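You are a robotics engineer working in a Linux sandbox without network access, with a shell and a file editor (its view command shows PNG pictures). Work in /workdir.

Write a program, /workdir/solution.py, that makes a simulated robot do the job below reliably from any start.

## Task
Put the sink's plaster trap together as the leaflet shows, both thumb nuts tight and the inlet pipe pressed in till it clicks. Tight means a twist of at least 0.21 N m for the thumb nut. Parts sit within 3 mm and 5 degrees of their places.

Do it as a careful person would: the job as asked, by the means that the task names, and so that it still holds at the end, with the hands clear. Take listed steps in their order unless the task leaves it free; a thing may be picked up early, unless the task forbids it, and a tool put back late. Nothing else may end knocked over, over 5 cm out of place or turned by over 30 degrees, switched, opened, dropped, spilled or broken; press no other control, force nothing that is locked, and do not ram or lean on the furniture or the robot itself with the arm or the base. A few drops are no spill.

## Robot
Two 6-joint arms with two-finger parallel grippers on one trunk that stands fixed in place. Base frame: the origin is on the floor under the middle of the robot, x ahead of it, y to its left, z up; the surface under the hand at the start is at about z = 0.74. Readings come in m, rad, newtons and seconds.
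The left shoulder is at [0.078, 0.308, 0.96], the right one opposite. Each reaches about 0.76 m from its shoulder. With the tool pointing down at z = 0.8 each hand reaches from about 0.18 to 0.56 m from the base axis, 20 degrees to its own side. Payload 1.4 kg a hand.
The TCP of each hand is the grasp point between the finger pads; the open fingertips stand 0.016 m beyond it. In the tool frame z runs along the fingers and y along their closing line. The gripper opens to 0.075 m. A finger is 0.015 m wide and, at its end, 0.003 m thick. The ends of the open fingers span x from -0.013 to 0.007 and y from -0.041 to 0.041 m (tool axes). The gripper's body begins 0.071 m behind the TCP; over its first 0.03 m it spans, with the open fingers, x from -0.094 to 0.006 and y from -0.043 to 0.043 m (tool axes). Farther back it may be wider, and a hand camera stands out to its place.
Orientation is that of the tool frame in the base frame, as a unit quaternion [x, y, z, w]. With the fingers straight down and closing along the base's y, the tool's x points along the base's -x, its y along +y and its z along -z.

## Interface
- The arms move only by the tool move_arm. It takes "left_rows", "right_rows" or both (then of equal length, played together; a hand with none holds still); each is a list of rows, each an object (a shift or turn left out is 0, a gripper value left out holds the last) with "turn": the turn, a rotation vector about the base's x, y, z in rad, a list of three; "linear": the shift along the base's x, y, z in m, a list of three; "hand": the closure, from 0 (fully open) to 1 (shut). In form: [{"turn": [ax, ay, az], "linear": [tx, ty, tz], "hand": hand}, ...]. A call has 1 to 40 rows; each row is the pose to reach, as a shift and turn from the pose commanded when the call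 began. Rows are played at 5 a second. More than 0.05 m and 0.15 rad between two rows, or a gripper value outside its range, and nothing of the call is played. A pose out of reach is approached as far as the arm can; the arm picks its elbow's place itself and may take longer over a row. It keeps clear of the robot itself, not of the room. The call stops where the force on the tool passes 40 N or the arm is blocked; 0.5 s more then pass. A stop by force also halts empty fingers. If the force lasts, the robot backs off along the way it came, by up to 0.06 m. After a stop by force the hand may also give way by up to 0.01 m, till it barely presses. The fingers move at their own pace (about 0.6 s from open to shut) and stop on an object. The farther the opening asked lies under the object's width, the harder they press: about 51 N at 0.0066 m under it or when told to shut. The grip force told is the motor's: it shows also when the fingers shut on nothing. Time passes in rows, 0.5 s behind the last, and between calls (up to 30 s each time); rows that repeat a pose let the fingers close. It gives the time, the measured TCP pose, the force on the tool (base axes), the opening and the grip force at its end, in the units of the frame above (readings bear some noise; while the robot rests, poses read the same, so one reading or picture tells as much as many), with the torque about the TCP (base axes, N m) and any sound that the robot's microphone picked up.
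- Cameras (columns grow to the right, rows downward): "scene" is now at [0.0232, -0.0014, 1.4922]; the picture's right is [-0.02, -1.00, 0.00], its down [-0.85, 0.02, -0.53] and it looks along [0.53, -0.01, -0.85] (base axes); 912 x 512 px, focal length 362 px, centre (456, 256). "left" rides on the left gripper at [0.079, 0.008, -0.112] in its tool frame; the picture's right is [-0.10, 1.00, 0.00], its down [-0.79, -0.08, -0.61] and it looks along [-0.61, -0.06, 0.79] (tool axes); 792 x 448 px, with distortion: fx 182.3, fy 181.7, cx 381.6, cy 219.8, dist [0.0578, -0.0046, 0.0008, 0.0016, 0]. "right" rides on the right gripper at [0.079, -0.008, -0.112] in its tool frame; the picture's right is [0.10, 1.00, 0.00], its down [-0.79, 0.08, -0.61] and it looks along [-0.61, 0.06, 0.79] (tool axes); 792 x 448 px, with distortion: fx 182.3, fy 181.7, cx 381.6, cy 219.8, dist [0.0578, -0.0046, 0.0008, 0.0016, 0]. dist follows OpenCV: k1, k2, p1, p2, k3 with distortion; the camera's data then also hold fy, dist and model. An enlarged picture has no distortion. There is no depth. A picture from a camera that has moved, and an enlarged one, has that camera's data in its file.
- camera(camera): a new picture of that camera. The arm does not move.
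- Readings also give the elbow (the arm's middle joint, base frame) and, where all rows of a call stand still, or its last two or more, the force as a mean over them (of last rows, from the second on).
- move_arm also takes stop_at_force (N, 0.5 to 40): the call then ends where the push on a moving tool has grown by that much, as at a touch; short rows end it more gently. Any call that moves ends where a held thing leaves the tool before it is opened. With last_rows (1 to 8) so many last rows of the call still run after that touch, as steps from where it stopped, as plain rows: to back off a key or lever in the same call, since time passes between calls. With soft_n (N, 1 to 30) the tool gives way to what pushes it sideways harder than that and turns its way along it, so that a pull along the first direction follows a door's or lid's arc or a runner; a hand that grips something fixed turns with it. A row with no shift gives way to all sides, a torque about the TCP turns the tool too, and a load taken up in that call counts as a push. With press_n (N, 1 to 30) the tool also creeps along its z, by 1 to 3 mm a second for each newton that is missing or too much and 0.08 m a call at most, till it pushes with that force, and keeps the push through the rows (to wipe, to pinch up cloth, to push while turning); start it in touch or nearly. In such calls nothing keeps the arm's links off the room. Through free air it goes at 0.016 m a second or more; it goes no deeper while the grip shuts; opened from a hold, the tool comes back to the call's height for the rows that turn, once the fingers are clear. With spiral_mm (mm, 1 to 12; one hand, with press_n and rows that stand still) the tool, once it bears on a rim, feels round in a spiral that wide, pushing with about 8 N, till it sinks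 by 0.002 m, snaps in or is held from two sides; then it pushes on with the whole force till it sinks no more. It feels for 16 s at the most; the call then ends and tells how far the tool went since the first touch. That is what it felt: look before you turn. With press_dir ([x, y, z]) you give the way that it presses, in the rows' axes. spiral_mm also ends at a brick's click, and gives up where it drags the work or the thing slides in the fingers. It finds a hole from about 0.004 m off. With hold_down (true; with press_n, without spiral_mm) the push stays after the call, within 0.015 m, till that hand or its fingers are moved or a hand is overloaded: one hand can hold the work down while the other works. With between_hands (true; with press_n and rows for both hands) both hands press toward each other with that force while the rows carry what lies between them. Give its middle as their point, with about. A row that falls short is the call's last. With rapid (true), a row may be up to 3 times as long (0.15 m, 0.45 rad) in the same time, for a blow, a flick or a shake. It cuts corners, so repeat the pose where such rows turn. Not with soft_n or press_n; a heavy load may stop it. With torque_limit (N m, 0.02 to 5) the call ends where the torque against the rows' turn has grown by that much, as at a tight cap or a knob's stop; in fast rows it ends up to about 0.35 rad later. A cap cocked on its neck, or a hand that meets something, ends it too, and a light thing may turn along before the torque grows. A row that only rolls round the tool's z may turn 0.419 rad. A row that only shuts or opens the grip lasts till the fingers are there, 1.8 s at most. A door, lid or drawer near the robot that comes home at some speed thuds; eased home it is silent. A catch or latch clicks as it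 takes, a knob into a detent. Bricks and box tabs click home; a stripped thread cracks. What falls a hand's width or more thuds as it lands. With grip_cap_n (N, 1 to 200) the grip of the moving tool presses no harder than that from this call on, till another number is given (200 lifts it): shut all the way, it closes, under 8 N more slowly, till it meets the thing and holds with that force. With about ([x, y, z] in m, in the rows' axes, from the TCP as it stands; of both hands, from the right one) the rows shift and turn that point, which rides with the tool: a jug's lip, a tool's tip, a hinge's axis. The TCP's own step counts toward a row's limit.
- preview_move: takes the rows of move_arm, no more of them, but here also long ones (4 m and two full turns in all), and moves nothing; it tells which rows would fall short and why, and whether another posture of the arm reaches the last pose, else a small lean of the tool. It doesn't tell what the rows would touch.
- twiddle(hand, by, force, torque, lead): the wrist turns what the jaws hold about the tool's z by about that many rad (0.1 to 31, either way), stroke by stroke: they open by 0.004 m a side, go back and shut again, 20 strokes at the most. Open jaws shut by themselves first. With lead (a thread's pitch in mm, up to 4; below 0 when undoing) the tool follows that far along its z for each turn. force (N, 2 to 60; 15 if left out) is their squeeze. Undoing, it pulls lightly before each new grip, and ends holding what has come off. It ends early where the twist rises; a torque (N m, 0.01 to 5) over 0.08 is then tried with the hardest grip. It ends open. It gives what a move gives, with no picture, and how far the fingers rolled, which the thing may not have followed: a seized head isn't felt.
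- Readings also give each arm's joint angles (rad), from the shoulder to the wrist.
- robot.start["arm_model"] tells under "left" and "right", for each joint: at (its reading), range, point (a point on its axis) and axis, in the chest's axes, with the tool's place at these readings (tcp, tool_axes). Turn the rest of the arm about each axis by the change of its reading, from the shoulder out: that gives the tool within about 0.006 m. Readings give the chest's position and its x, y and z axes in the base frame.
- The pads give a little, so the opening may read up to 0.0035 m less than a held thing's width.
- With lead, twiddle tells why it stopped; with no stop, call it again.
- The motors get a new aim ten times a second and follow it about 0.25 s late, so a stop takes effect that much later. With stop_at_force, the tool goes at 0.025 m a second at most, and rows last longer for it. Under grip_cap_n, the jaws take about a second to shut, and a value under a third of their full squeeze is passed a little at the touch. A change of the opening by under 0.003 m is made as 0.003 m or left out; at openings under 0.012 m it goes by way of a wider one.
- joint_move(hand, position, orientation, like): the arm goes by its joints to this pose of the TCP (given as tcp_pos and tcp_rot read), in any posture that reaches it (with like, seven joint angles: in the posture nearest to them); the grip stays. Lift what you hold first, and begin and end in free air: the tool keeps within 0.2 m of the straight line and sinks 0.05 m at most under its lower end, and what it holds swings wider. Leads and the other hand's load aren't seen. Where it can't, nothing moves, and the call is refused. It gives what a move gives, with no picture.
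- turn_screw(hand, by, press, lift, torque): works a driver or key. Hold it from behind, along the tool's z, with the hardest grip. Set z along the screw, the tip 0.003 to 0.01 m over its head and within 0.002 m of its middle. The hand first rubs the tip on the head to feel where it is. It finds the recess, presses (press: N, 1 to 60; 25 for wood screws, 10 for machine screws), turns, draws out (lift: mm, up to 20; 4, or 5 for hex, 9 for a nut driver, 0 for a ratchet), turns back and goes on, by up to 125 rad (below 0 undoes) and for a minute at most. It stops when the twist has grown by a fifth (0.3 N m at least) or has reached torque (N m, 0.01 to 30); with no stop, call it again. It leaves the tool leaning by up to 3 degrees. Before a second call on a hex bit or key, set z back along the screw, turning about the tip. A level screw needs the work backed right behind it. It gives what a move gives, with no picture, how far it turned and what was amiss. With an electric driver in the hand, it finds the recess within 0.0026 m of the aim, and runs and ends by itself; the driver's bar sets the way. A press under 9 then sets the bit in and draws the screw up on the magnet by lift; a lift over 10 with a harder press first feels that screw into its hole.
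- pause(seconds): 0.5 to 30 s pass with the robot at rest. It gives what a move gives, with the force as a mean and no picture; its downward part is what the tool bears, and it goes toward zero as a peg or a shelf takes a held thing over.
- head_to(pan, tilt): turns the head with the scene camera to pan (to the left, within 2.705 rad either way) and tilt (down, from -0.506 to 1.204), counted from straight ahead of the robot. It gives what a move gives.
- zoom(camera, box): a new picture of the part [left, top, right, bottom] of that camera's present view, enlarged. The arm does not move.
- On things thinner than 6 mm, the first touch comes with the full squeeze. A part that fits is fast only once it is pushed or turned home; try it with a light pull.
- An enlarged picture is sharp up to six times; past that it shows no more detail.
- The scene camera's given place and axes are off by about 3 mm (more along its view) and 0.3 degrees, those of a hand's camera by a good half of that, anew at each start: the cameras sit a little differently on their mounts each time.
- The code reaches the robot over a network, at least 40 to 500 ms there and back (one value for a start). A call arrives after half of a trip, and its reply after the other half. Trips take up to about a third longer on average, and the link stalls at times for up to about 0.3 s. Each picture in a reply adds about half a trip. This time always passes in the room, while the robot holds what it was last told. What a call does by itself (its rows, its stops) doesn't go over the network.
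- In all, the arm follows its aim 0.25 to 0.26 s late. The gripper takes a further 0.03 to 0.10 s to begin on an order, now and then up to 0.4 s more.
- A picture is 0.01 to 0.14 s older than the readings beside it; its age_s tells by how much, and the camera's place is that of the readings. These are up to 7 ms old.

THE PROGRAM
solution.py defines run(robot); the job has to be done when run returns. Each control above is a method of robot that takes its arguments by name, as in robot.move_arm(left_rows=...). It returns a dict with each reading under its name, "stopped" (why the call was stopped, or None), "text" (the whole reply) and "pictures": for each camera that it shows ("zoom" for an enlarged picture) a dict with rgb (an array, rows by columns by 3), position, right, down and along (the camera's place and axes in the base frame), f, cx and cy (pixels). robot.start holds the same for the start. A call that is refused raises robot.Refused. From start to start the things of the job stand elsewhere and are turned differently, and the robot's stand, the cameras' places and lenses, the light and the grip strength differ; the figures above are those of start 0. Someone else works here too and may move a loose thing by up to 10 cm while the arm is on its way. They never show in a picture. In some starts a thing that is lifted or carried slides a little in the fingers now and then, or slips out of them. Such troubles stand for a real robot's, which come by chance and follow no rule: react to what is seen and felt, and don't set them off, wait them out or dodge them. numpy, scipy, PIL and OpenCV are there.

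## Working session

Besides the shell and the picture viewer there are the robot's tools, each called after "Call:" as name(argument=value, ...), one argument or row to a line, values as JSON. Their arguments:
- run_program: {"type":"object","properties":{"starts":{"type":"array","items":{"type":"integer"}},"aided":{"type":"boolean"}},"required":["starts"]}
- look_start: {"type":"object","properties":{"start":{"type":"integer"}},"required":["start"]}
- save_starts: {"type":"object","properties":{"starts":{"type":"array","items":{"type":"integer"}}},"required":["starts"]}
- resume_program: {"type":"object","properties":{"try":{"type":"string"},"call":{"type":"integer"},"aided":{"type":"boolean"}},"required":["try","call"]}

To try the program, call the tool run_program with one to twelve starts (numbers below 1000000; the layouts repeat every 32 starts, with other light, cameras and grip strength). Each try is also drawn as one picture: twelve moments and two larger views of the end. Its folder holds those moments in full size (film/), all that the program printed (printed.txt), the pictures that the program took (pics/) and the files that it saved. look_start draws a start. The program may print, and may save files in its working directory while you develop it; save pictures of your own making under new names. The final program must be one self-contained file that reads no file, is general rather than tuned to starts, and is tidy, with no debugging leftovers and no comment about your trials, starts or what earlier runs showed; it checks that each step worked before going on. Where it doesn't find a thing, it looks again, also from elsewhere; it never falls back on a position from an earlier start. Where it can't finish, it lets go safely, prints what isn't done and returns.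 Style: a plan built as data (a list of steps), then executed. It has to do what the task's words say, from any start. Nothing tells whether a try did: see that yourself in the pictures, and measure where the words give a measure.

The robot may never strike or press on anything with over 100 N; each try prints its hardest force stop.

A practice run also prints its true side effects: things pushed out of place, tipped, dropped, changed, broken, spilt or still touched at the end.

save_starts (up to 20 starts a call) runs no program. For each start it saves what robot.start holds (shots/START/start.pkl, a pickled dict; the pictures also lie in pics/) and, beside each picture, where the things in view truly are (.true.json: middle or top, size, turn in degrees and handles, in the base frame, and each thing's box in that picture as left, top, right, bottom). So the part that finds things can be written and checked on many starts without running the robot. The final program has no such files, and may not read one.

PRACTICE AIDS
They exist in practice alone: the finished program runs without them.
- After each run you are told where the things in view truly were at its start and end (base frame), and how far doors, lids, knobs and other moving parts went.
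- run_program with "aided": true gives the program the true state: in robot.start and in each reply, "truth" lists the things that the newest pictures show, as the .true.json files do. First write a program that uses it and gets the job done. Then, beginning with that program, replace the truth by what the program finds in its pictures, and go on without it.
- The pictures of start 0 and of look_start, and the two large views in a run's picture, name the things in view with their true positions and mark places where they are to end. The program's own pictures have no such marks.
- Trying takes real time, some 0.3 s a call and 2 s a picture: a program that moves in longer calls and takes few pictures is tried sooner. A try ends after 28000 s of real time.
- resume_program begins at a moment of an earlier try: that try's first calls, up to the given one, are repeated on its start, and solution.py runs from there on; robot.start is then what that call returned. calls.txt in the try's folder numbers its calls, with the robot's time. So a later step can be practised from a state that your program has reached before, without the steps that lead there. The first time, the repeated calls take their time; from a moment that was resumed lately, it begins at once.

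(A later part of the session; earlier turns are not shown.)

```bash
cd /workdir; cat src/f_world.py
```

```text
# ---------------------------------------------------------------- the room

WORK_AREA = ((0.17, -0.45), (0.85, 0.45))
MIDDLE = on_table(0.45, 0)
SEEN, FOUND = 0.25, 0.33


def turned(rest, step, upto=360):
    return [spin(Z, angle * DEG) @ rest for angle in np.arange(0, upto, step)]


def lying(shape, tilt):
    """The pose of a shape that lies over the table's origin, with its z tilted that far towards x."""
    T = spin(Y, tilt)
    T = shifted(T, -apply(T, shape.middle) * (1, 1, 0))
    return shifted(T, -Z * apply(T, shape.cloud(MM * 2))[:, 2].min())


def loose(shift, turn, tilt=0):
    """Deviations of a thing on the table that may be off by so many mm and degrees."""
    return spread((shift, shift, 0.2 + tilt), (0.1 + tilt, 0.1 + tilt, turn))


def gripped(shift, turn):
    """Deviations of a thing between the pads, which leave it free only in their plane."""
    return spread((shift, 0.5, shift), (1, turn, 1))


class World:
    """The robot, and all that its cameras have told about itself and the things before it.

    Places are those that the scene camera sees, once it has been levelled on the table.
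    """

    def __init__(self, robot):
        self.robot, self.belief = robot, Belief()
        self.belief.forget("scene camera", spread((0, 0, 6), (0.35, 0.35, 0)))
        self.arms = {side: Arm(self, side) for side in SIDES}
        self.lenses = {name: {**picture, "rgb": None, "size": np.array(picture["rgb"].shape[1::-1])}
                       for name, picture in robot.start["pictures"].items()}
        self.mounts = {name: View(name, picture).reported for name, picture in robot.start["pictures"].items()}
        for side, arm in self.arms.items():
            self.mounts[side] = inv(arm.reported) @ self.mounts[side]
        self.parts, self.sounds = [], []
        self.table, self.clutter = None, np.zeros((0, 3))

        upright = np.eye(4)
        self.tank = self.add("tank", tank_shape(), turned(upright, 5))
        self.lid = self.add("lid", lid_shape(), turned(upright, 5))
        self.weirs = [self.add(colour + " weir", weir_shape(colour), turned(pose(Z * RACK_FLOOR * MM), 6, 180), 2.5 * DEG)
                      for colour in SLOTS]
        self.basket = self.add("basket", basket_shape(), [upright] + turned(lying(basket_shape(), 87 * DEG), 12))
        self.nuts = [self.add(name, nut_shape(), [upright]) for name in ("first nut", "second nut")]
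        self.pipe = self.add("pipe", pipe_shape(), [upright, lying(pipe_shape(), np.pi)]
                             + turned(lying(pipe_shape(), 83 * DEG), 12))
        self.loose_parts = list(self.parts)
        self.rack = self.add("rack", rack_shape(), [])
        self.leaflet = self.add("leaflet", leaflet_shape(), [])

    def add(self, name, shape, rests, sway=0.0):
        self.parts.append(Part(self.belief, name, shape, np.array(rests), sway))
        return self.parts[-1]

    def known(self, but=()):
        return [part for part in self.parts if part.known() and part not in but]

    def call(self, name, **arguments):
        reply = getattr(self.robot, name)(**arguments)
        self.sounds += re.findall("[a-z]+", str(reply.get("heard") or ""))
        if "t" in reply:
            for arm in self.arms.values():
                arm.read(reply)
        return reply

    # ---- pictures

    def camera_pose(self, camera, reported):
        error = twist(self.belief[camera + " camera"])
        if camera in self.arms:
            arm = self.arms[camera]
            return arm.pose() @ inv(arm.reported) @ reported @ error
        return MIDDLE @ error @ inv(MIDDLE) @ reported

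    def turn_head(self, pan, tilt):
        self.call("head_to", pan=pan, tilt=tilt)
        self.mounts["scene"] = self.wide_view().reported

    def wide_view(self):
        return View("scene", self.call("camera", camera="scene")["pictures"]["scene"])

    def picture(self, camera, points, margin=0.012):
        """An enlarged picture of the points and a margin round them, taken at rest."""
        lens, mount = self.lenses[camera], self.mounts[camera]
        expected = self.arms[camera].reported @ mount if camera in self.arms else mount
        p = apply(inv(self.camera_pose(camera, expected)), points)
        rays = np.clip(p[:, :2] / np.maximum(p[:, 2:], 0.03), -2, 2)
        rays *= 1 + lens.get("dist", [0])[0] * (rays ** 2).sum(1, keepdims=True)
        pixels = np.clip(rays * lens["f"] + (lens["cx"], lens["cy"]), 0, lens["size"])
        extent = np.ptp(pixels, axis=0) + 2 * margin * lens["f"] / max(p[:, 2].mean(), 0.05)
        half = lens["size"] / 2 * np.clip((extent / lens["size"]).max(), 1 / 6, 0.8)
        middle = np.clip((pixels.min(0) + pixels.max(0)) / 2, half, lens["size"] - half)
        box = np.r_[middle - half, middle + half].round(1).tolist()
        view = View(camera, self.call("zoom", camera=camera, box=box)["pictures"]["zoom"])
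        if gap(view.reported, expected)[0] > 3.5 * MM:
            self.call("pause", seconds=3)
            view = View(camera, self.call("zoom", camera=camera, box=box)["pictures"]["zoom"])
        return view

    def hider(self, view, but=()):
        """A test of which points, given in the camera's frame, lie behind known things or the arms."""
        solids = [(part.shape, part.pose()) for part in self.known(but)]
        for side, arm in self.arms.items():
            *frames, tool = arm.links(arm.joints())
            solids.append((hand_shape(round(arm.opening / MM), side != view.camera), tool))
            solids += [] if side == view.camera else zip(LINK_SHAPES, frames)
        camera = self.camera_pose(view.camera, view.reported)
        solids = [(shape, inv(T) @ camera) for shape, T in solids]
        return lambda points: np.any([shape.hides(apply(T, points), T[:3, 3]) for shape, T in solids], 0)

    def prediction(self, view, part):
        """The part's pose before the camera as a function of the belief, and the blocks it depends on."""
        names = [view.camera + " camera"] + part.blocks()
        names += self.arms[view.camera].blocks() if view.camera in self.arms else []
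        return lambda: inv(self.camera_pose(view.camera, view.reported)) @ part.pose(), list(dict.fromkeys(names))

    def fit(self, view, part):
        predict, names = self.prediction(view, part)
        covariance = 1.5 * self.belief.uncertainty(predict, names) + np.diag(spread(0.3, 0.15) ** 2)
        return fit_edges(view, part.shape, predict(), covariance, self.hider(view, [part]))

    def excuses(self, part):
        """Ways in which a part may have moved unseen: what has moved and how far, the support below which
        that is tried, and by how much it has to better it."""
        root = part.root()
        if part.parent in self.arms.values():
            return [(part, gripped(4, 6), 0.5, 0.06), (part, gripped(10, 15), FOUND, 0.15)]
        ways = [] if part is root else [(part, spread((1, 1, 8), 4), 0.5, 0.12)]
        if root in self.loose_parts and part in (root, self.face(root)):
            ways += [(root, loose(5, 4), 0.5, 0.06), (root, loose(12, 10), FOUND, 0.21), (root, loose(8, 6, 7), 0.4, 0.21)]
        return ways

    def best_fit(self, view, part):
        """Fit a part where it is thought to be and, if that is not borne out well, with more freedom."""
        fit, before = self.fit(view, part), self.belief.covariance
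        if fit is None or fit.shown < (0.06 if fit.support > 0.45 else 0.2):
            return None
        kept = before
        for moved, deviations, enough, gain in self.excuses(part):
            if fit.support < enough:
                self.belief.covariance = before.copy()
                moved.loosen(deviations)
                wider = self.fit(view, part)
                if wider and wider.shown > 0.2 and wider.support > max(SEEN, fit.support) + gain:
                    fit, kept = wider, self.belief.covariance
        self.belief.covariance = kept
        return fit

    def measure(self, view, part):
        """Learn from the part's edges in a picture. True if it shows, False if not, None if its place is hidden."""
        fit = self.best_fit(view, part)
        if fit and fit.support > SEEN:
            self.belief.learn(*self.prediction(view, part), fit)
        return fit and bool(fit.support > SEEN)

    def look(self, camera, parts, margin=0.012):
        """Measure parts in one picture of them; tells of each whether it shows."""
        view = self.picture(camera, np.vstack([apply(part.pose(), part.shape.cloud(0.02)) for part in parts]), margin)
        return [self.measure(view, part) for part in parts]

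    # ---- finding things

    def overview(self):
        (near, right), (far, left) = WORK_AREA
        return self.picture("scene", np.array(list(product((near, far), (right, left), (TABLE,)))))

    def explained(self, view, part, T):
        """Whether known things stand where the part would be at T, or would hide it."""
        marks = apply(inv(self.camera_pose(view.camera, view.reported)) @ T, np.vstack(list(part.shape.marks.values())))
        foot = apply(T, part.shape.middle) * (1, 1, 0) + Z * (TABLE + MM)
        others = [(other.shape, inv(other.pose())) for other in self.known([self.rack] * (part in self.weirs))]
        return self.hider(view)(marks).mean() > 0.85 or any(
            shape.hides(apply(back, [foot]), apply(back, foot + Z))[0] for shape, back in others)

    def face(self, part):
        """What shows of a part: of the closed tank, that is the lid."""
        return self.lid if self.lid.parent is part else part

    def adopt(self, view, part, T, fit):
        """Take a part to be where a fit has shown it."""
        up = (self.camera_pose(view.camera, view.reported) @ fit.C)[2, :3]
        part.put(T, loose(30, 20, 15 * (np.linalg.norm(up - T[2, :3]) > 3 * (DEG + part.sway))))
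        self.belief.learn(*self.prediction(view, self.face(part)), fit)

    def find(self, search, part):
        """Try the likeliest poses in close pictures and keep the best, if any bears out."""
        part.lose()
        face, best = self.face(part), None
        offset = np.eye(4) if face is part else face.relative()
        candidates = [(score, T) for score, T in search.candidates(face.shape, part.rests @ offset, 40)
                      if not self.explained(search.view, face, T)][:8]
        for score, T in candidates:
            if best and (score < 0.7 * candidates[0][0] or (best[2].support > 0.48 and part.shape.symmetry > 1)):
                break
            part.put(T @ inv(offset), loose(search.cell / MM, 4))
            view = self.picture(search.view.camera, apply(T, face.shape.cloud(0.02)), 0.02)
            fit = self.best_fit(view, face)
            if fit and fit.shown > 0.25 and fit.support > (best[2].support if best else FOUND):
                best = view, part.pose(), fit
        part.lose()
        if best:
            self.adopt(best[0], part, *best[1:])

    def search(self, view, region=WORK_AREA, cell=3 * MM):
        return Search(view, self.camera_pose(view.camera, view.reported), region, cell)

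    def find_fixtures(self, wide_view):
        """The rack is where the weirs stand in it, and the leaflet stands behind the tank."""
        weirs = [weir for weir in self.weirs if weir.known()]
        T = on_table(*np.mean([weir.middle() for weir in weirs], 0)[:2], yaw_of(weirs[0].pose()))
        self.rack.put(T, loose(3, 1))
        view = self.picture("scene", apply(T, self.rack.shape.cloud(0.02)), 0.05)
        fit = self.fit(view, self.rack)
        if fit and fit.support > SEEN:
            self.adopt(view, self.rack, T, fit)
        behind = apply(self.tank.pose(), Y * 0.16)[:2]
        self.leaflet.rests = np.array([spin(Z, yaw_of(self.tank.pose()) + turn * DEG) @ spin(X, -LEAFLET_LEAN)
                                       for turn in range(-27, 28, 3)])
        self.find(self.search(wide_view, (behind - 0.135, behind + 0.135), 6 * MM), self.leaflet)

    def stays(self, view, part):
        """Whether a part is about where it was. If the wide picture leaves a doubt, a close one measures it."""
        fit, middle = self.fit(view, part), part.shape.middle
        if fit and fit.support > 0.45:
            if np.linalg.norm(apply(fit.C - self.prediction(view, part)[0](), middle)) < 2 * MM:
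                return True
        return self.look(view.camera, [part], 0.03) != [False]

    def locate(self, view, parts):
        """Check loose parts in a picture, and search it for those that are not where they were."""
        missing = [part for part in parts if not (part.known() and self.stays(view, self.face(part)))]
        for part in missing:
            part.lose()
        search = missing and self.search(view)
        for part in missing:
            self.find(search, part)

    def find_table(self, view):
        """The table top: a rectangle square to the rack, grown from round the parts till it meets an edge."""
        frame = on_table(0, 0, yaw_of(self.rack.pose()))
        feet = apply(inv(frame), np.vstack([apply(part.pose(), part.shape.cloud(0.02)) for part in self.known()]))
        feet = feet[feet[:, 2] < 0.02, :2]
        bounds = np.array([feet.min(0), feet.max(0)])
        image, C = view.balanced(), inv(self.camera_pose(view.camera, view.reported)) @ frame
        grown = bounds.copy()
        for end, axis in product((0, 1), repeat=2):
            out = bounds[end, axis] + np.arange(-0.014, 0.3, 0.002) * (2 * end - 1)
            points = np.zeros((len(out), 120, 3))
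            points[..., axis], points[..., 1 - axis] = out[:, None], np.linspace(*bounds[:, 1 - axis], 120)
            pixels = view.pixels(C, points).astype(np.float32)
            colours = cv2.remap(image, pixels, None, cv2.INTER_LINEAR, borderMode=cv2.BORDER_REPLICATE)
            step = np.percentile(np.abs(colours[3:] - colours[:-3]).max(2), 40, axis=1)
            unseen = view.shows(pixels[3:]).mean(1) < 0.5
            grown[end, axis] = out[np.append((step > 0.03) | unseen, True).argmax()]
        self.table = frame, grown

    def on_top(self, points, margin=0.0):
        frame, (low, high) = self.table
        p = apply(inv(frame), points)[..., :2]
        return ((p > low + margin) & (p < high - margin)).all(-1)

    def find_clutter(self, view):
        """Spots of the table on which the picture shows something that is not a known part."""
        grid = np.stack(np.meshgrid(*(np.arange(low, high, 4 * MM) for low, high in zip(*WORK_AREA)),
                                    TABLE, indexing="ij"), -1)[:, :, 0]
        image = view.balanced()
        odd = (np.ptp(image, axis=2) > 0.2) | (image.max(2) < 0.2) | (view.slopes()[0] > 0.93)
        C = inv(self.camera_pose(view.camera, view.reported))
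        odd = cv2.remap(cv2.blur(odd.astype(np.float32), (4, 4)), view.pixels(C, grid).astype(np.float32),
                        None, cv2.INTER_LINEAR) > 0.5
        odd &= self.on_top(grid, 0.012)
        near = ndimage.binary_dilation(odd, iterations=3)
        known = np.zeros_like(odd)
        known[near] = self.hider(view)(apply(C, grid[near]))
        self.clutter = grid[ndimage.binary_opening(odd & ~ndimage.binary_dilation(known, iterations=3), np.ones((2, 2)))]

    def take_stock(self):
        """With the arms out of the way, bring the places of all loose things up to date."""
        view = self.overview()
        self.locate(view, [part for part in self.loose_parts if part.parent is None])
        self.find_clutter(view)
```

```bash
cd /workdir; cat src/g_plan.py
```

```text
# ---------------------------------------------------------------- ways to hold the parts

PAD = np.array([-2, 0, 8]) * MM
RELEASE_PLAY, APPROACH = 9 * MM, 45 * MM


def hold_at(point, heading, lean):
    """The tool with its pads at a point (mm): pointing down, leaned towards x, then turned about z."""
    return pose(np.array(point) * MM) @ spin(Z, heading * DEG) @ spin(Y, np.pi - lean * DEG) @ pose(-PAD)


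@dataclass
class Grasp:
    """Tool poses in the part's frame: where the fingers shut, and where they then hold it. They come
    with so much play, and askew by so many degrees."""
    take: np.ndarray
    hold: np.ndarray
    play: float
    skew: float
    cost: float


def grasp(point, heading, lean, cost=0.0, skew=0):
    hold = hold_at(point, heading, lean)
    return Grasp(hold @ pose(PAD) @ spin(X, skew * DEG) @ pose(-PAD), hold, 0.04 if abs(skew) > 10 else 0.022,
                 abs(skew), cost + min((lean / 50) ** 2, 1) + (skew / 15) ** 2)


@dataclass
class Handling:
    """The grasps of a part, its width in them, its lift off the table and the poses it is set down in."""
    grasps: list
    width: float
    lift: float
    stands: list = field(default_factory=list)

    def each(self, name):
        return np.array([getattr(grasp, name) for grasp in self.grasps])


def weir_handling(colour):
    """By the middle of the top edge, or, from afar, by a corner and askew."""
    top = WEIR_HEIGHTS[colour]
    return Handling([grasp((0, 0, top - 9), 90, lean) for lean in range(-40, 41, 10)]
                    + [grasp((0, -40, top - depth), 90, lean, 5 - depth / 3, skew) for depth, lean, skew
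                       in product((6, 9), (40, 48, 54, 59, 63, 66), range(-45, 46, 3))], 5 * MM, 0.1)


def handlings():
    upright = [np.eye(4)]
    nut = Handling([grasp((0, 0, 11.5), 0, lean) for lean in (-30, -15, 0, 15, 25, 32, 38, 44, 50)],
                   28 * MM, 0.045, upright)
    return {
        **{colour + " weir": weir_handling(colour) for colour in SLOTS},
        "tank": Handling([grasp((0, y, 79), heading, lean) for y, heading, lean
                          in product((-68, 68), (90, 270), range(-50, 51, 10))], 29 * MM, 0.045),
        "lid": Handling([grasp((x, 0, 17), heading, lean, (x / 40) ** 2) for x, heading, lean
                         in product((-12, 2, 18, 33), (0, 180), range(-45, 46, 15))],
                        14.5 * MM, 0.05, turned(np.eye(4), 30)),
        "basket": Handling([grasp((0, 0, 68), 0, lean) for lean in range(-150, 151, 10)], 48 * MM, 0.07,
                           upright * 4 + turned(lying(basket_shape(), 87 * DEG), 30)),
        "first nut": nut,
        "second nut": nut,
        "pipe": Handling([grasp((0, 0, 52), 0, lean) for lean in range(-150, 151, 10)], 42 * MM, 0.06,
                         upright * 4 + turned(lying(pipe_shape(), 83 * DEG), 30)),
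    }


# ---------------------------------------------------------------- obstacles and reach

def shortage(value, least, ample):
    """A cost that grows from 0 to 1 as a value falls from ample to least, and is infinite below."""
    share = np.maximum(ample - value, 0) / (ample - least)
    return np.where(share > 1, np.inf, share ** 2)


def reach_cost(arm, tools, rise):
    """How hard it is for the arm to be at the tool poses and that far above them."""
    costs = []
    for height in (0, rise):
        _, spare, room = arm.reach(shifted(tools, Z * height))
        costs.append(2 * shortage(spare, 3 * MM, 0.035) + 2 * shortage(room, 0.08, 0.35))
    radius = np.linalg.norm(tools[..., :2, 3] - arm.links(PARK)[0, :2, 3], axis=-1)
    return np.maximum(*costs) + 0.3 * radius


def surface(part, T=None, coarse=False):
    """Points on a part where it is, or at the given poses."""
    step = 2.5 * part.shape.step if coarse else 0.6 * part.shape.step
    return apply(part.pose() if T is None else T, part.shape.cloud(step))


class Terrain:
    """The heights of the things on the table, each widened by a few margins."""

    CELL, CORNER, CELLS = 2 * MM, np.array([-0.1, -0.8]), np.array([560, 800])
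    MARGINS = np.array([2, 6, 12, 24]) * MM

    def __init__(self, *clouds):
        points = np.vstack(clouds)
        heights = np.zeros(self.CELLS, np.float32)
        np.maximum.at(heights.ravel(), self.index(points), points[:, 2])
        discs = [cv2.getStructuringElement(cv2.MORPH_ELLIPSE, (size, size))
                 for size in 2 * np.rint(self.MARGINS / self.CELL).astype(int) + 1]
        self.levels = [cv2.dilate(heights, disc).ravel() + np.float32(0.7 * margin)
                       for disc, margin in zip(discs, self.MARGINS)]

    def index(self, points):
        row, column = (np.clip((points[..., k] - self.CORNER[k]) / self.CELL, 0, self.CELLS[k] - 1).astype(np.int32)
                       for k in (0, 1))
        return row * self.CELLS[1] + column

    def cost(self, poses, points, prices, above_table=-1.0):
        """For a cloud at each of the poses, the price of the widest margin that it keeps (or of none)."""
        kept = []
        for batch in np.array_split(poses.astype(np.float32), len(poses) // 500 + 1):
            p = np.swapaxes(batch[:, :3, :3] @ points.T.astype(np.float32) + batch[:, :3, 3:], 1, 2)
            cells, z = self.index(p), p[..., 2]
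            kept.append(sum((z > level[cells]).all(1) for level in self.levels) * (z.min(1) > TABLE + above_table))
        return np.array(prices, float)[np.concatenate(kept)]

    def hand_cost(self, tools, opening):
        opening = round(opening / MM)
        cost = self.cost(tools, finger_points(opening), (np.inf, 1.5, 0.3, 0, 0), 0.5 * MM)
        free = np.isfinite(cost)
        lowest = apply(tools[free], palm_points(opening))[..., 2].min(1, initial=np.inf)
        cost[free] += (self.cost(tools[free], palm_points(opening), (np.inf, np.inf, 2.5, 0.6, 0))
                       + 2 * shortage(lowest - TABLE, 0, 0.018))
        return cost

    def arm_cost(self, arm, q, opening):
        *frames, tools = arm.links(q)
        cost = self.hand_cost(tools, opening)
        for shape, poses in zip(LINK_SHAPES[1:], frames[1:]):
            free = np.isfinite(cost)
            cost[free] += self.cost(poses[free], shape.cloud(0.036), (np.inf, np.inf, np.inf, 1, 0))
        return cost

    def grasp_cost(self, arm, tools, opening, rise):
        """The cost of reach and of tight spots for an array of tool poses."""
        cost = reach_cost(arm, tools, rise)
        free = np.isfinite(cost)
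        cost[free] += self.arm_cost(arm, arm.reach(tools[free])[0], opening)
        return cost


# ---------------------------------------------------------------- routes

HOP_COST, DRAG_COST = 3.0, 3.0


@dataclass(eq=False)
class Step:
    """A part, its seat in the tank's frame and the skill that fastens it. Steps with one number may go in
    any order. Heights count from the seat: the part comes down from hover, meets its guides at mouth
    and is well in them at inside. It may be let go at any of the drops."""
    number: int
    name: str
    part: Part
    seat: np.ndarray
    hover: float
    mouth: float
    inside: float
    fasten: str = "lower"
    most_lean: float = 50 * DEG
    drops: tuple = (0.0,)

    def off(self):
        """How far the part, which is on the tank, is beside its seat, above it and turned from it."""
        T = self.part.relative()
        shift = apply(T, self.part.shape.middle) - apply(self.seat, self.part.shape.middle)
        return np.hypot(*shift[:2]), shift[2], self.part.shape.turn_between(self.seat, T)

    def entered(self):
        if not isinstance(self.part.parent, Part):
            return False
        aside, above, turn = self.off()
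        return aside < 4 * MM and above < self.inside and turn < 5 * DEG


@dataclass
class Hop:
    """One carry. Its goal is on the table or, with a step, in the tank's frame."""
    arm: Arm
    part: Part
    grasp: Grasp
    goal: np.ndarray
    step: Step = None


def variants(part, poses):
    """The poses with each of the turns that make no difference to the part."""
    count = part.shape.symmetry
    return poses[..., None, :, :] @ spin(Z, np.arange(count) * 2 * np.pi / count)


class Planner:
    """Chooses arms, grasps, resting places and paths."""

    def __init__(self, world):
        self.world, self.arms, self.tank = world, list(world.arms.values()), world.tank
        self.handlings = handlings()
        self.failures = []

    def terrain(self, but=()):
        held = [arm.held for arm in self.arms]
        return Terrain(self.world.clutter + Z * 0.04, *map(surface, self.world.known([*but, *held])))

    def table(self, terrain, part, poses, taking, rise):
        """Costs by arm, pose, grasp and variant of taking the part at, or bringing it to, the poses."""
        handling = self.handlings[part.name]
        tools = variants(part, poses)[:, None] @ handling.each("take" if taking else "hold")[:, None]
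        plays = handling.each("play") if taking else np.full(len(handling.grasps), RELEASE_PLAY)
        costs = np.empty((2, *tools.shape[:3]))
        for play in set(plays):
            costs[:, :, plays == play] = [terrain.grasp_cost(arm, tools[:, plays == play], handling.width + play, rise)
                                          for arm in self.arms]
        return costs + taking * handling.each("cost")[:, None]

    def take_costs(self, part, without=()):
        """By arm, grasp and variant, for the part where it is. A full hand can only keep what it has."""
        handling = self.handlings[part.name]
        costs = self.table(self.terrain(without), part, part.steadied()[None], True, APPROACH)[:, 0]
        for hop in self.failures:
            if hop.part is part:
                unlike = np.array([np.hypot(gap(grasp.hold, hop.grasp.hold)[1] / DEG, grasp.skew - hop.grasp.skew)
                                   for grasp in handling.grasps])
                costs[self.arms.index(hop.arm)] += 0.3 + np.exp(-(unlike[:, None] / 12) ** 2)
        costs[[bool(arm.held) or part.parent in self.arms for arm in self.arms]] = np.inf
        if part.parent in self.arms:
            unlike = np.abs(handling.each("hold") @ part.relative() - np.eye(4)).sum((1, 2))
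            costs[self.arms.index(part.parent), unlike.argmin()] = 0
        return costs

    def easiest_first(self, steps):
        """Sort the steps that are due by how well their parts can be taken."""
        due = [step for step in steps if step.number == steps[0].number]
        steps[:len(due)] = sorted(due, key=lambda step: self.take_costs(step.part).min() if step.part.known() else np.inf)

    def movable(self, steps):
        return [step for step in steps if step.part.known() and step.part.parent is None
                and self.handlings[step.part.name].stands and np.isfinite(self.take_costs(step.part)).any()]

    def seat_costs(self, step, places):
        """By arm, place of the tank, grasp and variant; also the poses of the variants in the tank's frame."""
        handling, tank = self.handlings[step.part.name], self.tank.pose()
        drops = np.repeat(step.drops, step.part.shape.symmetry)
        seats = shifted(np.tile(variants(step.part, step.seat), (len(step.drops), 1, 1)), drops[:, None] * Z)
        holds, which = np.unique(handling.each("hold").round(9), axis=0, return_inverse=True)
        tools = seats @ holds[:, None]
        own = self.terrain([part for part in self.world.parts if part.root() is not self.tank or part is step.part])
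        base = own.hand_cost((tank @ tools).reshape(-1, 4, 4), handling.width + RELEASE_PLAY).reshape(tools.shape[:2])
        base += drops / 0.02
        base[tilt_of(tools @ spin(Y, np.pi)) > step.most_lean + DEG] = np.inf
        free = np.isfinite(base)
        rise = (step.hover - np.broadcast_to(drops, base.shape)[free])[:, None]
        rolls = (-90, 0, 90) if step.fasten == "screw" else (0,)
        costs = np.full((2, len(places), *base.shape), np.inf)
        for arm, cost in zip(self.arms, costs):
            cost[:, free] = base[free] + np.max(
                [reach_cost(arm, places[:, None] @ tools[free] @ spin(Z, roll * DEG), rise) for roll in rolls], 0)
        return costs[:, :, which.ravel()], seats

    def spots(self, terrain, part):
        """Poses in which the part can be set down clear of everything, and their costs."""
        grid = product(np.arange(0.21, 0.62, 0.025), np.arange(-0.315, 0.32, 0.035), self.handlings[part.name].stands)
        poses = np.array([shifted(T, (x, y, TABLE)) for x, y, T in grid]).reshape(-1, 4, 4)
        cloud = surface(part, np.eye(4), coarse=True)
        cost = terrain.cost(poses, cloud, (np.inf, np.inf, np.inf, 1, 0))
        cost[~self.world.on_top(apply(poses, np.clip(cloud, -0.07, 0.07) * (1, 0.7, 1)), 0.012).all(1)] = np.inf
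        for hop in self.failures:
            if not hop.step:
                cost += 3 * (np.linalg.norm((poses - hop.goal)[:, :3, 3], axis=1) < 0.07)
        free = np.random.default_rng(0).permutation(np.flatnonzero(np.isfinite(cost)))[:500]
        return poses[free], cost[free]

    def route(self, step, place=None, swept=None):
        """The first hop of the cheapest chain of carries that seats the part. With a place for the tank
        and the points that it sweeps on its way there, the part waits clear of those."""
        part, handling = step.part, self.handlings[step.part.name]
        terrain, take = self.terrain(but=[part]), self.take_costs(part)
        seat, seats = self.seat_costs(step, (self.tank.pose() if place is None else place)[None])
        seat = seat[:, 0]
        if place is None:
            tools = self.tank.pose() @ seats @ handling.each("hold")[:, None]
            for arm, cost in zip(self.arms, seat):
                free = np.isfinite(cost)
                cost[free] += terrain.arm_cost(arm, arm.reach(tools[free])[0], handling.width + RELEASE_PLAY) / 2
        chains = [] if swept is not None else [(seat, seats, step)]
        if handling.stands and not step.entered() and (not chains or (take.min(2) + seat.min(2)).min() > HOP_COST):
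            spots, spot_costs = self.spots(terrain, part)
            give = self.table(terrain, part, spots, False, handling.lift) + spot_costs[:, None, None]
            again = give.min(3) + handling.each("cost") + HOP_COST
            to_go = seat.min(2)
            extra = 0 if swept is None else Terrain(swept).cost(
                spots, surface(part, np.eye(4), coarse=True), (np.inf, np.inf, np.inf, 3, 0))
            for _ in range(2 * bool(len(spots))):
                resting = (again + to_go[:, None]).min((0, 2)) + extra
                onward = (give + resting[:, None, None]).swapaxes(1, 2).reshape(*to_go.shape, -1)
                chains.append((onward, variants(part, spots).reshape(-1, 4, 4), None))
                to_go, extra = onward.min(2), 0
        totals = np.array([take.min(2) + costs.min(2) for costs, _, _ in chains])
        if not np.isfinite(totals).any():
            raise Trouble(f"there is no way to bring the {part.name} to its place")
        chain, a, g = np.unravel_index(totals.argmin(), totals.shape)
        (costs, goals, seating), chosen = chains[chain], handling.grasps[g]
        chosen = replace(chosen, take=variants(part, np.eye(4))[take[a, g].argmin()] @ chosen.take)
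        return Hop(self.arms[a], part, chosen, goals[costs[a, g].argmin()], seating)

    def step_costs(self, step, places):
        """What a step would cost with the tank at each of the places."""
        take = self.take_costs(step.part).min(2) if step.part.known() else np.inf
        if not np.isfinite(take).any():
            take = np.full((2, 1), HOP_COST)
        if self.handlings[step.part.name].stands:
            take = np.minimum(take, take.min() + HOP_COST + self.handlings[step.part.name].each("cost"))
        return (self.seat_costs(step, places)[0].min(3) + take[:, None]).min((0, 2))

    def drag(self, steps, clear_of=None):
        """A hop that brings the tank to where the steps are easiest, or one that clears its way there;
        None if it is best left where it is. It may have to end clear of some points."""
        world, here = self.world, self.tank.pose()
        if clear_of is None and self.step_costs(steps[0], here[None])[0] < HOP_COST:
            return None
        grid = product(np.arange(0.28, 0.58, 0.025), np.arange(-0.24, 0.25, 0.03), np.arange(-60, 61, 15) * DEG)
        places = np.array([here] + [on_table(x, y, yaw_of(here) + turn) for x, y, turn in grid])
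        cloud = surface(self.tank, np.eye(4), coarse=True)
        places = places[world.on_top(apply(places, cloud[cloud[:, 2] < MM]), 0.012).all(1)
                        | (np.arange(len(places)) == 0)]
        ways = np.array([[between(here, T, share) for share in (0.2, 0.4, 0.6, 0.8, 1)] for T in places])
        movable = self.movable(steps)
        fixed = self.terrain([step.part for step in movable] + [part for part in world.parts if part.root() is self.tank])
        cost = fixed.cost(ways.reshape(-1, 4, 4), cloud, (np.inf, np.inf, 3, 1, 0)).reshape(-1, 5).max(1)
        cost[0] = 0
        places, ways, cost = (a[np.isfinite(cost)] for a in (places, ways, cost))
        pull = self.table(fixed, self.tank, places, False, 0.045)[..., 0] + self.take_costs(self.tank)[:, None, :, 0]
        blocked = np.array([Terrain(surface(step.part)).cost(ways.reshape(-1, 4, 4), cloud, (1, 1, 1, 0, 0))
                            .reshape(-1, 5).max(1) for step in movable]).reshape(-1, len(places))
        cost += DRAG_COST + pull.min((0, 2)) + HOP_COST * blocked.sum(0)
        cost[0] = 0
        if clear_of is not None:
            cost += Terrain(clear_of).cost(places, cloud, (np.inf, np.inf, np.inf, 1, 0))
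        free = np.isfinite(cost)
        cost[free] += self.step_costs(steps[0], places[free])
        free = np.isfinite(cost)
        for step in steps[1:]:
            later = np.minimum(self.step_costs(step, places[free]), 100)
            cost[free] += np.minimum(later, later.min(initial=100) + 2 * DRAG_COST)
        while best := cost.argmin():
            if not blocked[:, best].any():
                a, g = np.unravel_index(pull[:, best].argmin(), pull[:, best].shape)
                return Hop(self.arms[a], self.tank, self.handlings["tank"].grasps[g], places[best])
            swept = np.vstack([surface(self.tank, between(here, places[best], share)) for share in np.linspace(0, 1, 9)])
            with suppress(Trouble):
                return self.route(movable[blocked[:, best].argmax()], places[best], swept)
            cost[blocked.any(0) & (np.linalg.norm((places - places[best])[:, :3, 3], axis=1) < 0.045)] = np.inf
        return None

    def make_room(self, steps):
        """A hop that takes away what keeps the hands from the first step's part; None if nothing does."""
        part = steps[0].part
        now = self.take_costs(part)
        if now.min() < HOP_COST or part.parent:
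            return None
        movable = self.movable(steps[1:])
        without = [step.part for step in movable]
        costs = self.take_costs(part, without)
        if tank_in_way := not np.isfinite(costs).any():
            costs = self.take_costs(part, without + [other for other in self.world.parts if other.root() is self.tank])
        a, g, variant = np.unravel_index(costs.argmin(), costs.shape)
        if not costs.min() + HOP_COST < now[a].min():
            return None
        tool = variants(part, part.steadied())[variant] @ self.handlings[part.name].grasps[g].take
        hand = apply(tool, hand_shape(70, True).cloud(5 * MM))
        hand = hand[hand[:, 2] < TABLE + 0.12]
        if tank_in_way:
            return self.drag(steps, hand)
        nearest = min(movable, key=lambda step: distance.cdist(surface(step.part, coarse=True), hand).min())
        return self.route(nearest, self.tank.pose(), hand)

    def next_hop(self, steps):
        return self.make_room(steps) or self.drag(steps) or self.route(steps[0])

    def path(self, arm, goal, opening):
        """Joint angles to pass through to get to the goal with a wide berth."""
        terrain, start = self.terrain(), arm.joints()

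        def detours(q):
            above, spare, room = arm.reach(np.array([shifted(arm.links(q)[3], Z * up) for up in (0.05, 0.12)]))
            raised = list(above[(spare > 3 * MM) & (room > 0.03)])
            return [[]] + [[via] for via in raised] + [
                before + [tucked(q)] for before in [[]] + [[via] for via in raised]]

        def leg_cost(a, b):
            length = gap(forward(arm.side, a), forward(arm.side, b))[0] + 0.15 * np.abs(b - a).max()
            q = np.linspace(a, b, int(length / 0.012) + 2)
            tools, width = arm.links(q)[3], round(opening / MM)
            clouds = [finger_points(width)] + ([surface(arm.held, arm.held.relative(), True)] if arm.held else [])
            tight = terrain.arm_cost(arm, q, opening) + sum(
                terrain.cost(tools, cloud, (np.inf, 8, 3, 0.5, 0), 0.01) for cloud in clouds)
            return length * (1 + 4 * np.minimum(tight, 1000).mean()) + 0.05, np.isfinite(tight[1:]).all()

        best, legs = (np.inf, None), {}
        for out, back in product(detours(start), detours(goal)):
            points = [start, *out, *back[::-1], goal]
                key = a.tobytes() + b.tobytes()
                legs[key] = legs.get(key) or leg_cost(a, b)
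            costs, free = zip(*(legs[a.tobytes() + b.tobytes()] for a, b in zip(points, points[1:])))
            if all(free) and sum(costs) < best[0]:
                best = sum(costs), points[1:]
        if best[1] is None:
            raise Trouble(f"the {arm.side} arm finds no free way")
        return best[1]


def assembly(world):
    """The plan: the steps of the leaflet, in its order."""
    def at(x=0, y=0, z=0):
        return pose(np.array([x, y, z]) * MM)

    lid_top = RIM + LID_THICKNESS
    return [
        *(Step(1, f"slide the {weir.name} into its slots", weir, at(x=slot, z=FLOOR), 0.105, 0.08, 0.07,
               most_lean=70 * DEG, drops=(0, 0.015, 0.03, 0.045)) for weir, slot in zip(world.weirs, SLOTS.values())),
        Step(2, "stand the basket in its ring", world.basket, at(x=INLET_X, z=FLOOR), 0.105, 0.0094, 0.003),
        Step(3, "put the lid on", world.lid, at(z=RIM), 0.045, 0.02, 0.01),
        *(Step(4, f"tighten the {nut.name}", nut, at(y=y, z=lid_top), 0.045, 0.016, 0.009, "screw", 0)
          for nut, y in zip(world.nuts, (-STUD_Y, STUD_Y))),
        Step(5, "press the inlet pipe in", world.pipe, at(x=INLET_X, z=lid_top + 1), 0.045, 0.015, 0.006,
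             "press", 20 * DEG),
    ]
```

```bash
cd /workdir; cat src/h_job.py
```

```text
# ---------------------------------------------------------------- skills

THREAD_START, PITCH, FLAT = 6 * MM, 1 * MM, 45
SNUG, TIGHT = 0.18, 0.37
CLICKS = {"click", "snap"}
MOST_HOPS, MOST_TROUBLES = 16, 8


class Fitter:
    """Carries out steps: looks, plans one hop, makes it, and looks again."""

    def __init__(self, robot):
        self.world = World(robot)
        self.planner, self.tank = Planner(self.world), self.world.tank
        self.unsurveyed = list(self.world.arms.values())
        self.origin = None

    # ---- moving and looking

    def begin(self):
        """Park the arms, and find the tank, the weirs and what stands fast round them."""
        world = self.world
        for arm in world.arms.values():
            arm.go([tucked(arm.joints()), PARK])
        world.turn_head(0.0, 1.0)
        view = world.overview()
        for parts in ([self.tank], world.weirs):
            world.locate(view, parts)
            if not any(part.known() for part in parts):
                self.hunt(parts[0])
        world.find_fixtures(world.wide_view())
        world.locate(view, [part for part in world.loose_parts if not part.known()])
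        world.find_table(view)

    def travel(self, arm, goal, opening=None):
        arm.go(self.planner.path(arm, goal, opening or arm.opening), opening=opening)

    def rise(self, arm, height):
        """Draw the hand up as far as it reaches; a stretched arm draws it in a little as well."""
        tools = np.array([shifted(arm.target(), Z * up) for up in np.linspace(0, height, 11)])
        elbow, wrist = arm.links(arm.joints())[1:3, :3, 3]
        inward = (elbow - wrist) * (1, 1, 0) / np.linalg.norm(elbow - wrist)
        tools = shifted(tools, np.clip(10 * MM - arm.reach(tools)[1], 0, 0.02)[:, None] * inward)
        _, spare, room = arm.reach(tools)
        within, arm.trim = np.cumprod((spare > 2 * MM) & (room > 0.02))[1:].sum(), np.zeros(3)
        if within:
            arm.slide(tools[within], free=False)

    def hover(self, arm, point, distances, roll=0.0):
        """Bring the hand to where its camera looks at a point."""
        tools = np.array([pose(point) @ hold_at((0, 0, 0), heading, lean) @ pose(-Z * back)
                          for heading, lean, back in product(range(0, 360, 15), range(0, 61, 10), distances)])
        cost = self.planner.terrain().grasp_cost(arm, shifted(tools, -Z * 0.04), 0.04, 0.04)
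        q = arm.reach(tools)[0]
        cost += 10 * np.linalg.norm(tools[:, :3, 3] - point, axis=1) + 3 * np.abs(q[:, 5] - roll)
        if not np.isfinite(cost).any():
            raise Trouble(f"the {arm.side} hand finds no place to look from")
        self.travel(arm, q[cost.argmin()], 0.04)

    def survey(self, arm):
        """Two looks at the tank from well above it, which show how the arm's joints are set."""
        for roll in (-0.6, 0.6):
            self.hover(arm, self.tank.middle(), (0.14, 0.18, 0.22), roll)
            if not any(self.world.look(arm.side, [self.world.face(self.tank)], margin=0.04)):
                raise Trouble(f"the {arm.side} hand's camera does not show the tank")

    def hunt(self, part):
        """Look for a part from elsewhere: with the hands' cameras, at one patch of the table after another.
        Until the table is mapped, the hands stay high."""
        for arm, y in zip(self.world.arms.values(), (0.17, -0.2)):
            for x in (0.33, 0.5, 0.65):
                if self.world.table:
                    self.hover(arm, np.array([x, y, TABLE]), (0.22, 0.26, 0.3))
                else:
                    arm.go([tucked([0.4])])
                patch = np.array([(x - 0.14, y - 0.22), (x + 0.14, y + 0.22)])
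                view = self.world.picture(arm.side, np.array(list(product(*patch.T, [TABLE]))))
                self.world.find(self.world.search(view, patch), part)
                if part.known():
                    break
            self.travel(arm, PARK)
            if part.known():
                return
        raise Trouble(f"the {part.name} is nowhere to be seen")

    def sight(self, arm, needed, also=(), margin=0.012):
        """Measure parts with the hand's camera. Of the needed ones the first must show; it may hide the others."""
        for part, shows in zip(needed, self.world.look(arm.side, [*needed, *also], margin)):
            if shows is False or (shows is None and part is needed[0]):
                raise Trouble(f"the {part.name} is not where it was")

    def guides(self):
        """The parts that show where the seats are."""
        return list(dict.fromkeys([self.world.face(self.tank), self.tank]))

    # ---- carrying

    def grips(self, arm, part, skew=0.0):
        """Whether the fingers have stopped at the part's width."""
        return -3.5 * MM < arm.opening + MM - self.planner.handlings[part.name].width < (3.5 + skew / 2) * MM

    def check_grip(self, arm):
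        if not self.grips(arm, arm.held):
            part, arm.held = arm.held, None
            part.lose()
            raise Trouble(f"the {part.name} is not in the fingers")

    def take(self, hop):
        arm, part, how = hop.arm, hop.part, hop.grasp

        def grip_pose(height):
            return shifted(part.steadied() @ how.take, Z * height)

        self.travel(arm, arm.solve(grip_pose(APPROACH)), self.planner.handlings[part.name].width + how.play)
        part.loosen()
        self.sight(arm, [self.world.face(part)], margin=0.025)
        arm.settle(grip_pose(0.02), 4 * MM)
        self.sight(arm, [self.world.face(part)])
        arm.settle(grip_pose(0), 3 * MM)
        if gap(arm.pose(), grip_pose(0))[0] > 7 * MM:
            raise Trouble(f"the fingers do not get round the {part.name}")
        taken = inv(arm.pose()) @ part.steadied()
        arm.grip(0)
        if not self.grips(arm, part, how.skew):
            raise Trouble(f"the fingers miss the {part.name}")
        arm.held = part
        part.put(arm.pose() @ shifted(inv(how.hold), (apply(taken @ how.take, PAD) - PAD) * (1, 0, 1)),
                 gripped(2 + how.skew / 15, 3 + how.skew / 4), arm, PAD)

    def lift(self, arm, height):
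        self.rise(arm, height)
        self.check_grip(arm)
        self.sight(arm, [arm.held])

    def release(self, arm, T, deviations, parent=None):
        """Open the fingers and note that the part is left at T."""
        part, arm.held = arm.held, None
        arm.grip(self.planner.handlings[part.name].width + RELEASE_PLAY)
        part.put(T, deviations, parent)

    def set_down(self, arm, goal):
        part, lift = arm.held, self.planner.handlings[arm.held.name].lift

        def tool_at(height):
            return shifted(goal, Z * height) @ inv(part.relative())

        self.travel(arm, arm.solve(tool_at(lift)))
        self.check_grip(arm)
        self.world.look(arm.side, [part])
        arm.slide(tool_at(-2 * MM), 0.008, free=False)
        if arm.error()[2] < -9 * MM:
            raise Trouble(f"the {part.name} does not come down to the table")
        self.release(arm, goal, loose(3, 3))
        self.rise(arm, lift)

    def drag(self, arm, goal):
        self.rise(arm, 3 * MM)
        arm.slide(shifted(goal, Z * 3 * MM) @ inv(self.tank.relative()), 0.01, free=False)
        arm.slide(goal @ inv(self.tank.relative()), free=False)
        self.release(arm, goal, loose(6, 4))
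        self.rise(arm, 0.045)

    # ---- fitting

    def height(self, step):
        """How far the step's part is above its seat."""
        return (inv(self.tank.pose()) @ step.part.pose())[2, 3] - step.seat[2, 3]

    def tool_over(self, hop, height, turn=0.0):
        """The tool's pose with the held part at a height above its seat, turned clockwise by some degrees."""
        goal = shifted(hop.goal, Z * (height + hop.step.seat[2, 3] - hop.goal[2, 3]))
        return self.tank.pose() @ goal @ spin(Z, -turn * DEG) @ inv(hop.part.relative())

    def enter(self, hop):
        """Bring the held part into the mouth of its seat; a nut is turned on by half a turn."""
        arm, part, step = hop.arm, hop.part, hop.step
        turn = -90 * (step.fasten == "screw")
        self.travel(arm, arm.solve(self.tool_over(hop, step.hover, turn)))
        self.check_grip(arm)
        self.sight(arm, [part, self.world.face(self.tank)])
        for attempt in range(4):
            arm.slide(self.tool_over(hop, step.mouth + 7 * MM, turn), free=False)
            self.sight(arm, [part], self.guides())
            self.world.look("scene", [part] + self.guides())
            heights = step.mouth + np.r_[np.linspace(6, -6, 12), np.linspace(-6, -14, 8)] * MM
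            arm.shake([self.tool_over(hop, max(height, -4 * MM), turn) for height in heights], 0.6 + 0.2 * attempt)
            if turn:
                arm.bear([self.tool_over(hop, THREAD_START, turn * (1 - 2 * share)) for share in eased(15)],
                         3, part.middle())
            elif step.inside < self.height(step) < step.mouth - 3 * MM:
                arm.take_up(Z)
                arm.shake([arm.target()] * 4, 0.8)
            self.check_grip(arm)
            if self.height(step) < step.inside:
                return
            self.rise(arm, 0.025)
        raise Trouble(f"the {part.name} does not go in")

    def lower(self, hop):
        arm, step, drop = hop.arm, hop.step, hop.goal[2, 3] - hop.step.seat[2, 3]
        arm.slide(self.tool_over(hop, drop - 2 * MM), 0.008, free=False)
        stuck = self.height(step) > drop + 6 * MM
        self.release(arm, self.tank.pose() @ shifted(hop.goal, Z * (stuck * self.height(step) - drop)),
                     spread((0.7, 0.7, 1.5 + 4 * stuck), 0.7), self.tank)
        self.rise(arm, step.hover - drop - 0.03)

    def stroke(self, arm, nut, stops, force, limit):
        """Roll the open fingers back round a nut, grip it and turn it on from stop to stop (degrees) till the
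        twist passes a limit, bearing down so that the tank stays put. Returns the last twist and stop."""
        def tool(roll):
            top = apply(nut.pose(), Z * NUT_HEIGHT * MM)
            out = top - arm.links(PARK)[0, :3, 3]
            return hold_at(top / MM, np.arctan2(out[1], out[0]) / DEG - roll, 0)

        def rolls(start, end, pace):
            return [tool(start + (end - start) * share) for share in eased(abs(end - start) / pace)]

        arm.bear(rolls(arm.roll(), stops[0], 15), 0, nut.middle())
        self.tank.put(self.tank.pose(), loose(1.5, 4), pivot=nut.middle())
        self.world.belief.doubt(nut.name, spread((0, 0, 0.7), 0))
        self.sight(arm, [self.world.lid], [nut])
        arm.slide(tool(stops[0]), free=False)
        arm.grip(0)
        if not self.grips(arm, nut):
            raise Trouble(f"the fingers miss the {nut.name}")
        point = between(nut.pose(), self.tank.pose(), 0.25)[:3, 3]
        arm.bear([tool(stops[0])] * 4, np.linspace(0.25, 1, 4) * force, point)
        for start, stop in zip(stops, stops[1:]):
            twist = arm.roll_torque(arm.bear(rolls(start, stop, 12), force, point))
            if twist > limit:
                break
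        nut.local[2, 3] = max(nut.local[2, 3] - (stop - stops[0]) / 360 * PITCH, (RIM + LID_THICKNESS) * MM)
        arm.bear([arm.pose()] * 3, np.linspace(0.6, 0, 3) * force, point)
        arm.grip(0.044)
        return twist, stop

    def screw(self, hop):
        """Run a nut down in long strokes, then take it by its flats till two short ones in a row are hard."""
        arm, nut, step = hop.arm, hop.part, hop.step
        self.release(arm, self.tank.pose() @ shifted(hop.goal, Z * self.height(step)),
                     spread((0.3, 0.3, 1), 0.3), self.tank)
        twist, stop, tight = 0.0, 0, 0
        for _ in range(30):
            if twist < SNUG:
                pace, force = (30, 10) if self.height(step) < 3.5 * MM else (60, 4)
                twist, stop = self.stroke(arm, nut, np.arange(-90, 91, pace), force, SNUG)
            else:
                twist, stop = self.stroke(arm, nut, stop % FLAT + np.arange(-FLAT, 1, 7.5), 24, TIGHT)
                tight = tight + 1 if twist > TIGHT else 0
            if tight == 2:
                return self.rise(arm, 0.03)
        raise Trouble(f"the {nut.name} does not get tight")

    def press(self, hop):
        """Push harder and harder till the part is heard to click."""
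        arm, part, step = hop.arm, hop.part, hop.step
        self.world.sounds.clear()
        for force in (5, 12, 18, 22, 26, 30, 34):
            arm.bear([self.tool_over(hop, self.height(step) - MM)] * 4, force, part.middle())
            if clicked := CLICKS & set(self.world.sounds):
                break
        arm.bear([arm.pose()] * 3, np.linspace(0.6, 0, 3) * force, part.middle())
        self.release(arm, self.tank.pose() @ hop.goal, spread((1, 1, 3), 2), self.tank)
        self.rise(arm, 0.035)
        if not clicked:
            raise Trouble(f"the {part.name} does not click")

    # ---- one step

    def make(self, hop):
        arm, part, step = hop.arm, hop.part, hop.step
        entered = step and step.entered()
        if arm.held is not part:
            self.origin = None if part.parent else part.steadied()
            self.take(hop)
            if part is self.tank:
                return self.drag(arm, hop.goal)
            if not entered:
                self.lift(arm, step.hover if self.origin is None and step else self.planner.handlings[part.name].lift)
        if not step:
            return self.set_down(arm, hop.goal)
        if entered:
            hop.goal = hop.goal @ spin(Z, yaw_of(inv(self.tank.pose() @ hop.goal) @ part.pose()))
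        else:
            self.enter(hop)
        getattr(self, step.fasten)(hop)
        self.world.look(arm.side, list(dict.fromkeys(self.guides() + [part])))

    def seated(self, step):
        """Whether the step's part is on its seat, as far as a close picture shows."""
        if step.part.parent is not self.tank:
            return False
        view = self.world.picture("scene", surface(self.tank, coarse=True), 0.03)
        for guide in self.guides():
            if guide is not step.part:
                self.world.measure(view, guide)
        if self.world.measure(view, step.part) is False:
            step.part.lose()
            return False
        aside, above, turn = step.off()
        return np.hypot(aside, max(above, 0)) < 3 * MM and turn < 5 * DEG

    def withdraw(self, keep):
        """Park the arms. Unless told to keep it, a hand first puts back what it holds."""
        for arm in self.world.arms.values():
            if arm.held:
                with suppress(Trouble):
                    self.check_grip(arm)
            if arm.held is self.tank:
                self.release(arm, self.tank.pose(), loose(6, 4))
            elif arm.held and self.origin is None:
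                self.release(arm, arm.held.pose(), spread(3, 4), self.tank)
            elif arm.held:
                self.rise(arm, 0.1)
                if not keep:
                    self.set_down(arm, self.origin)
            if np.abs(arm.joints() - PARK).max() > 0.1:
                if not arm.held:
                    arm.grip(min(arm.opening + 0.012, FULL_OPENING))
                    self.rise(arm, 0.05)
                self.travel(arm, PARK)

    def advance(self, steps):
        """Look, and make the next hop towards the steps. Returns the step that it has completed, if any."""
        self.world.take_stock()
        if not self.tank.known():
            self.hunt(self.tank)
        while self.unsurveyed:
            self.survey(self.unsurveyed[0])
            self.travel(self.unsurveyed.pop(0), PARK)
        self.planner.easiest_first(steps)
        if not steps[0].part.known():
            self.hunt(steps[0].part)
        hop = self.planner.next_hop(steps)
        self.planner.failures.append(hop)
        self.make(hop)
        self.planner.failures.pop()
        self.travel(hop.arm, PARK)
        return hop.step if hop.step and self.seated(hop.step) else None

    def complete_one(self, steps):
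        """Complete one of the steps that are due; the later ones have a say in where things are put."""
        troubles = 0
        for _ in range(MOST_HOPS):
            try:
                self.withdraw(keep=troubles % 2)
                if step := self.advance(steps):
                    return step
            except Trouble as trouble:
                print(f"Trying again: {trouble}.")
                troubles += 1
            if troubles == MOST_TROUBLES:
                break
        raise Trouble("too many tries")


def run(robot):
    fitter = Fitter(robot)
    plan = assembly(fitter.world)
    steps = list(plan)
    try:
        fitter.begin()
        while steps:
            step = fitter.complete_one(steps)
            steps.remove(step)
            print(f"Done: {step.name}.")
        steps = [step for step in plan if not fitter.seated(step)]
    except (Trouble, robot.Refused) as trouble:
        print(f"Stopping: {trouble}.")
        with suppress(Trouble, robot.Refused):
            fitter.withdraw(keep=False)
    print("Not done: " + "; ".join(step.name for step in steps) if steps else "The trap is put together.")
```

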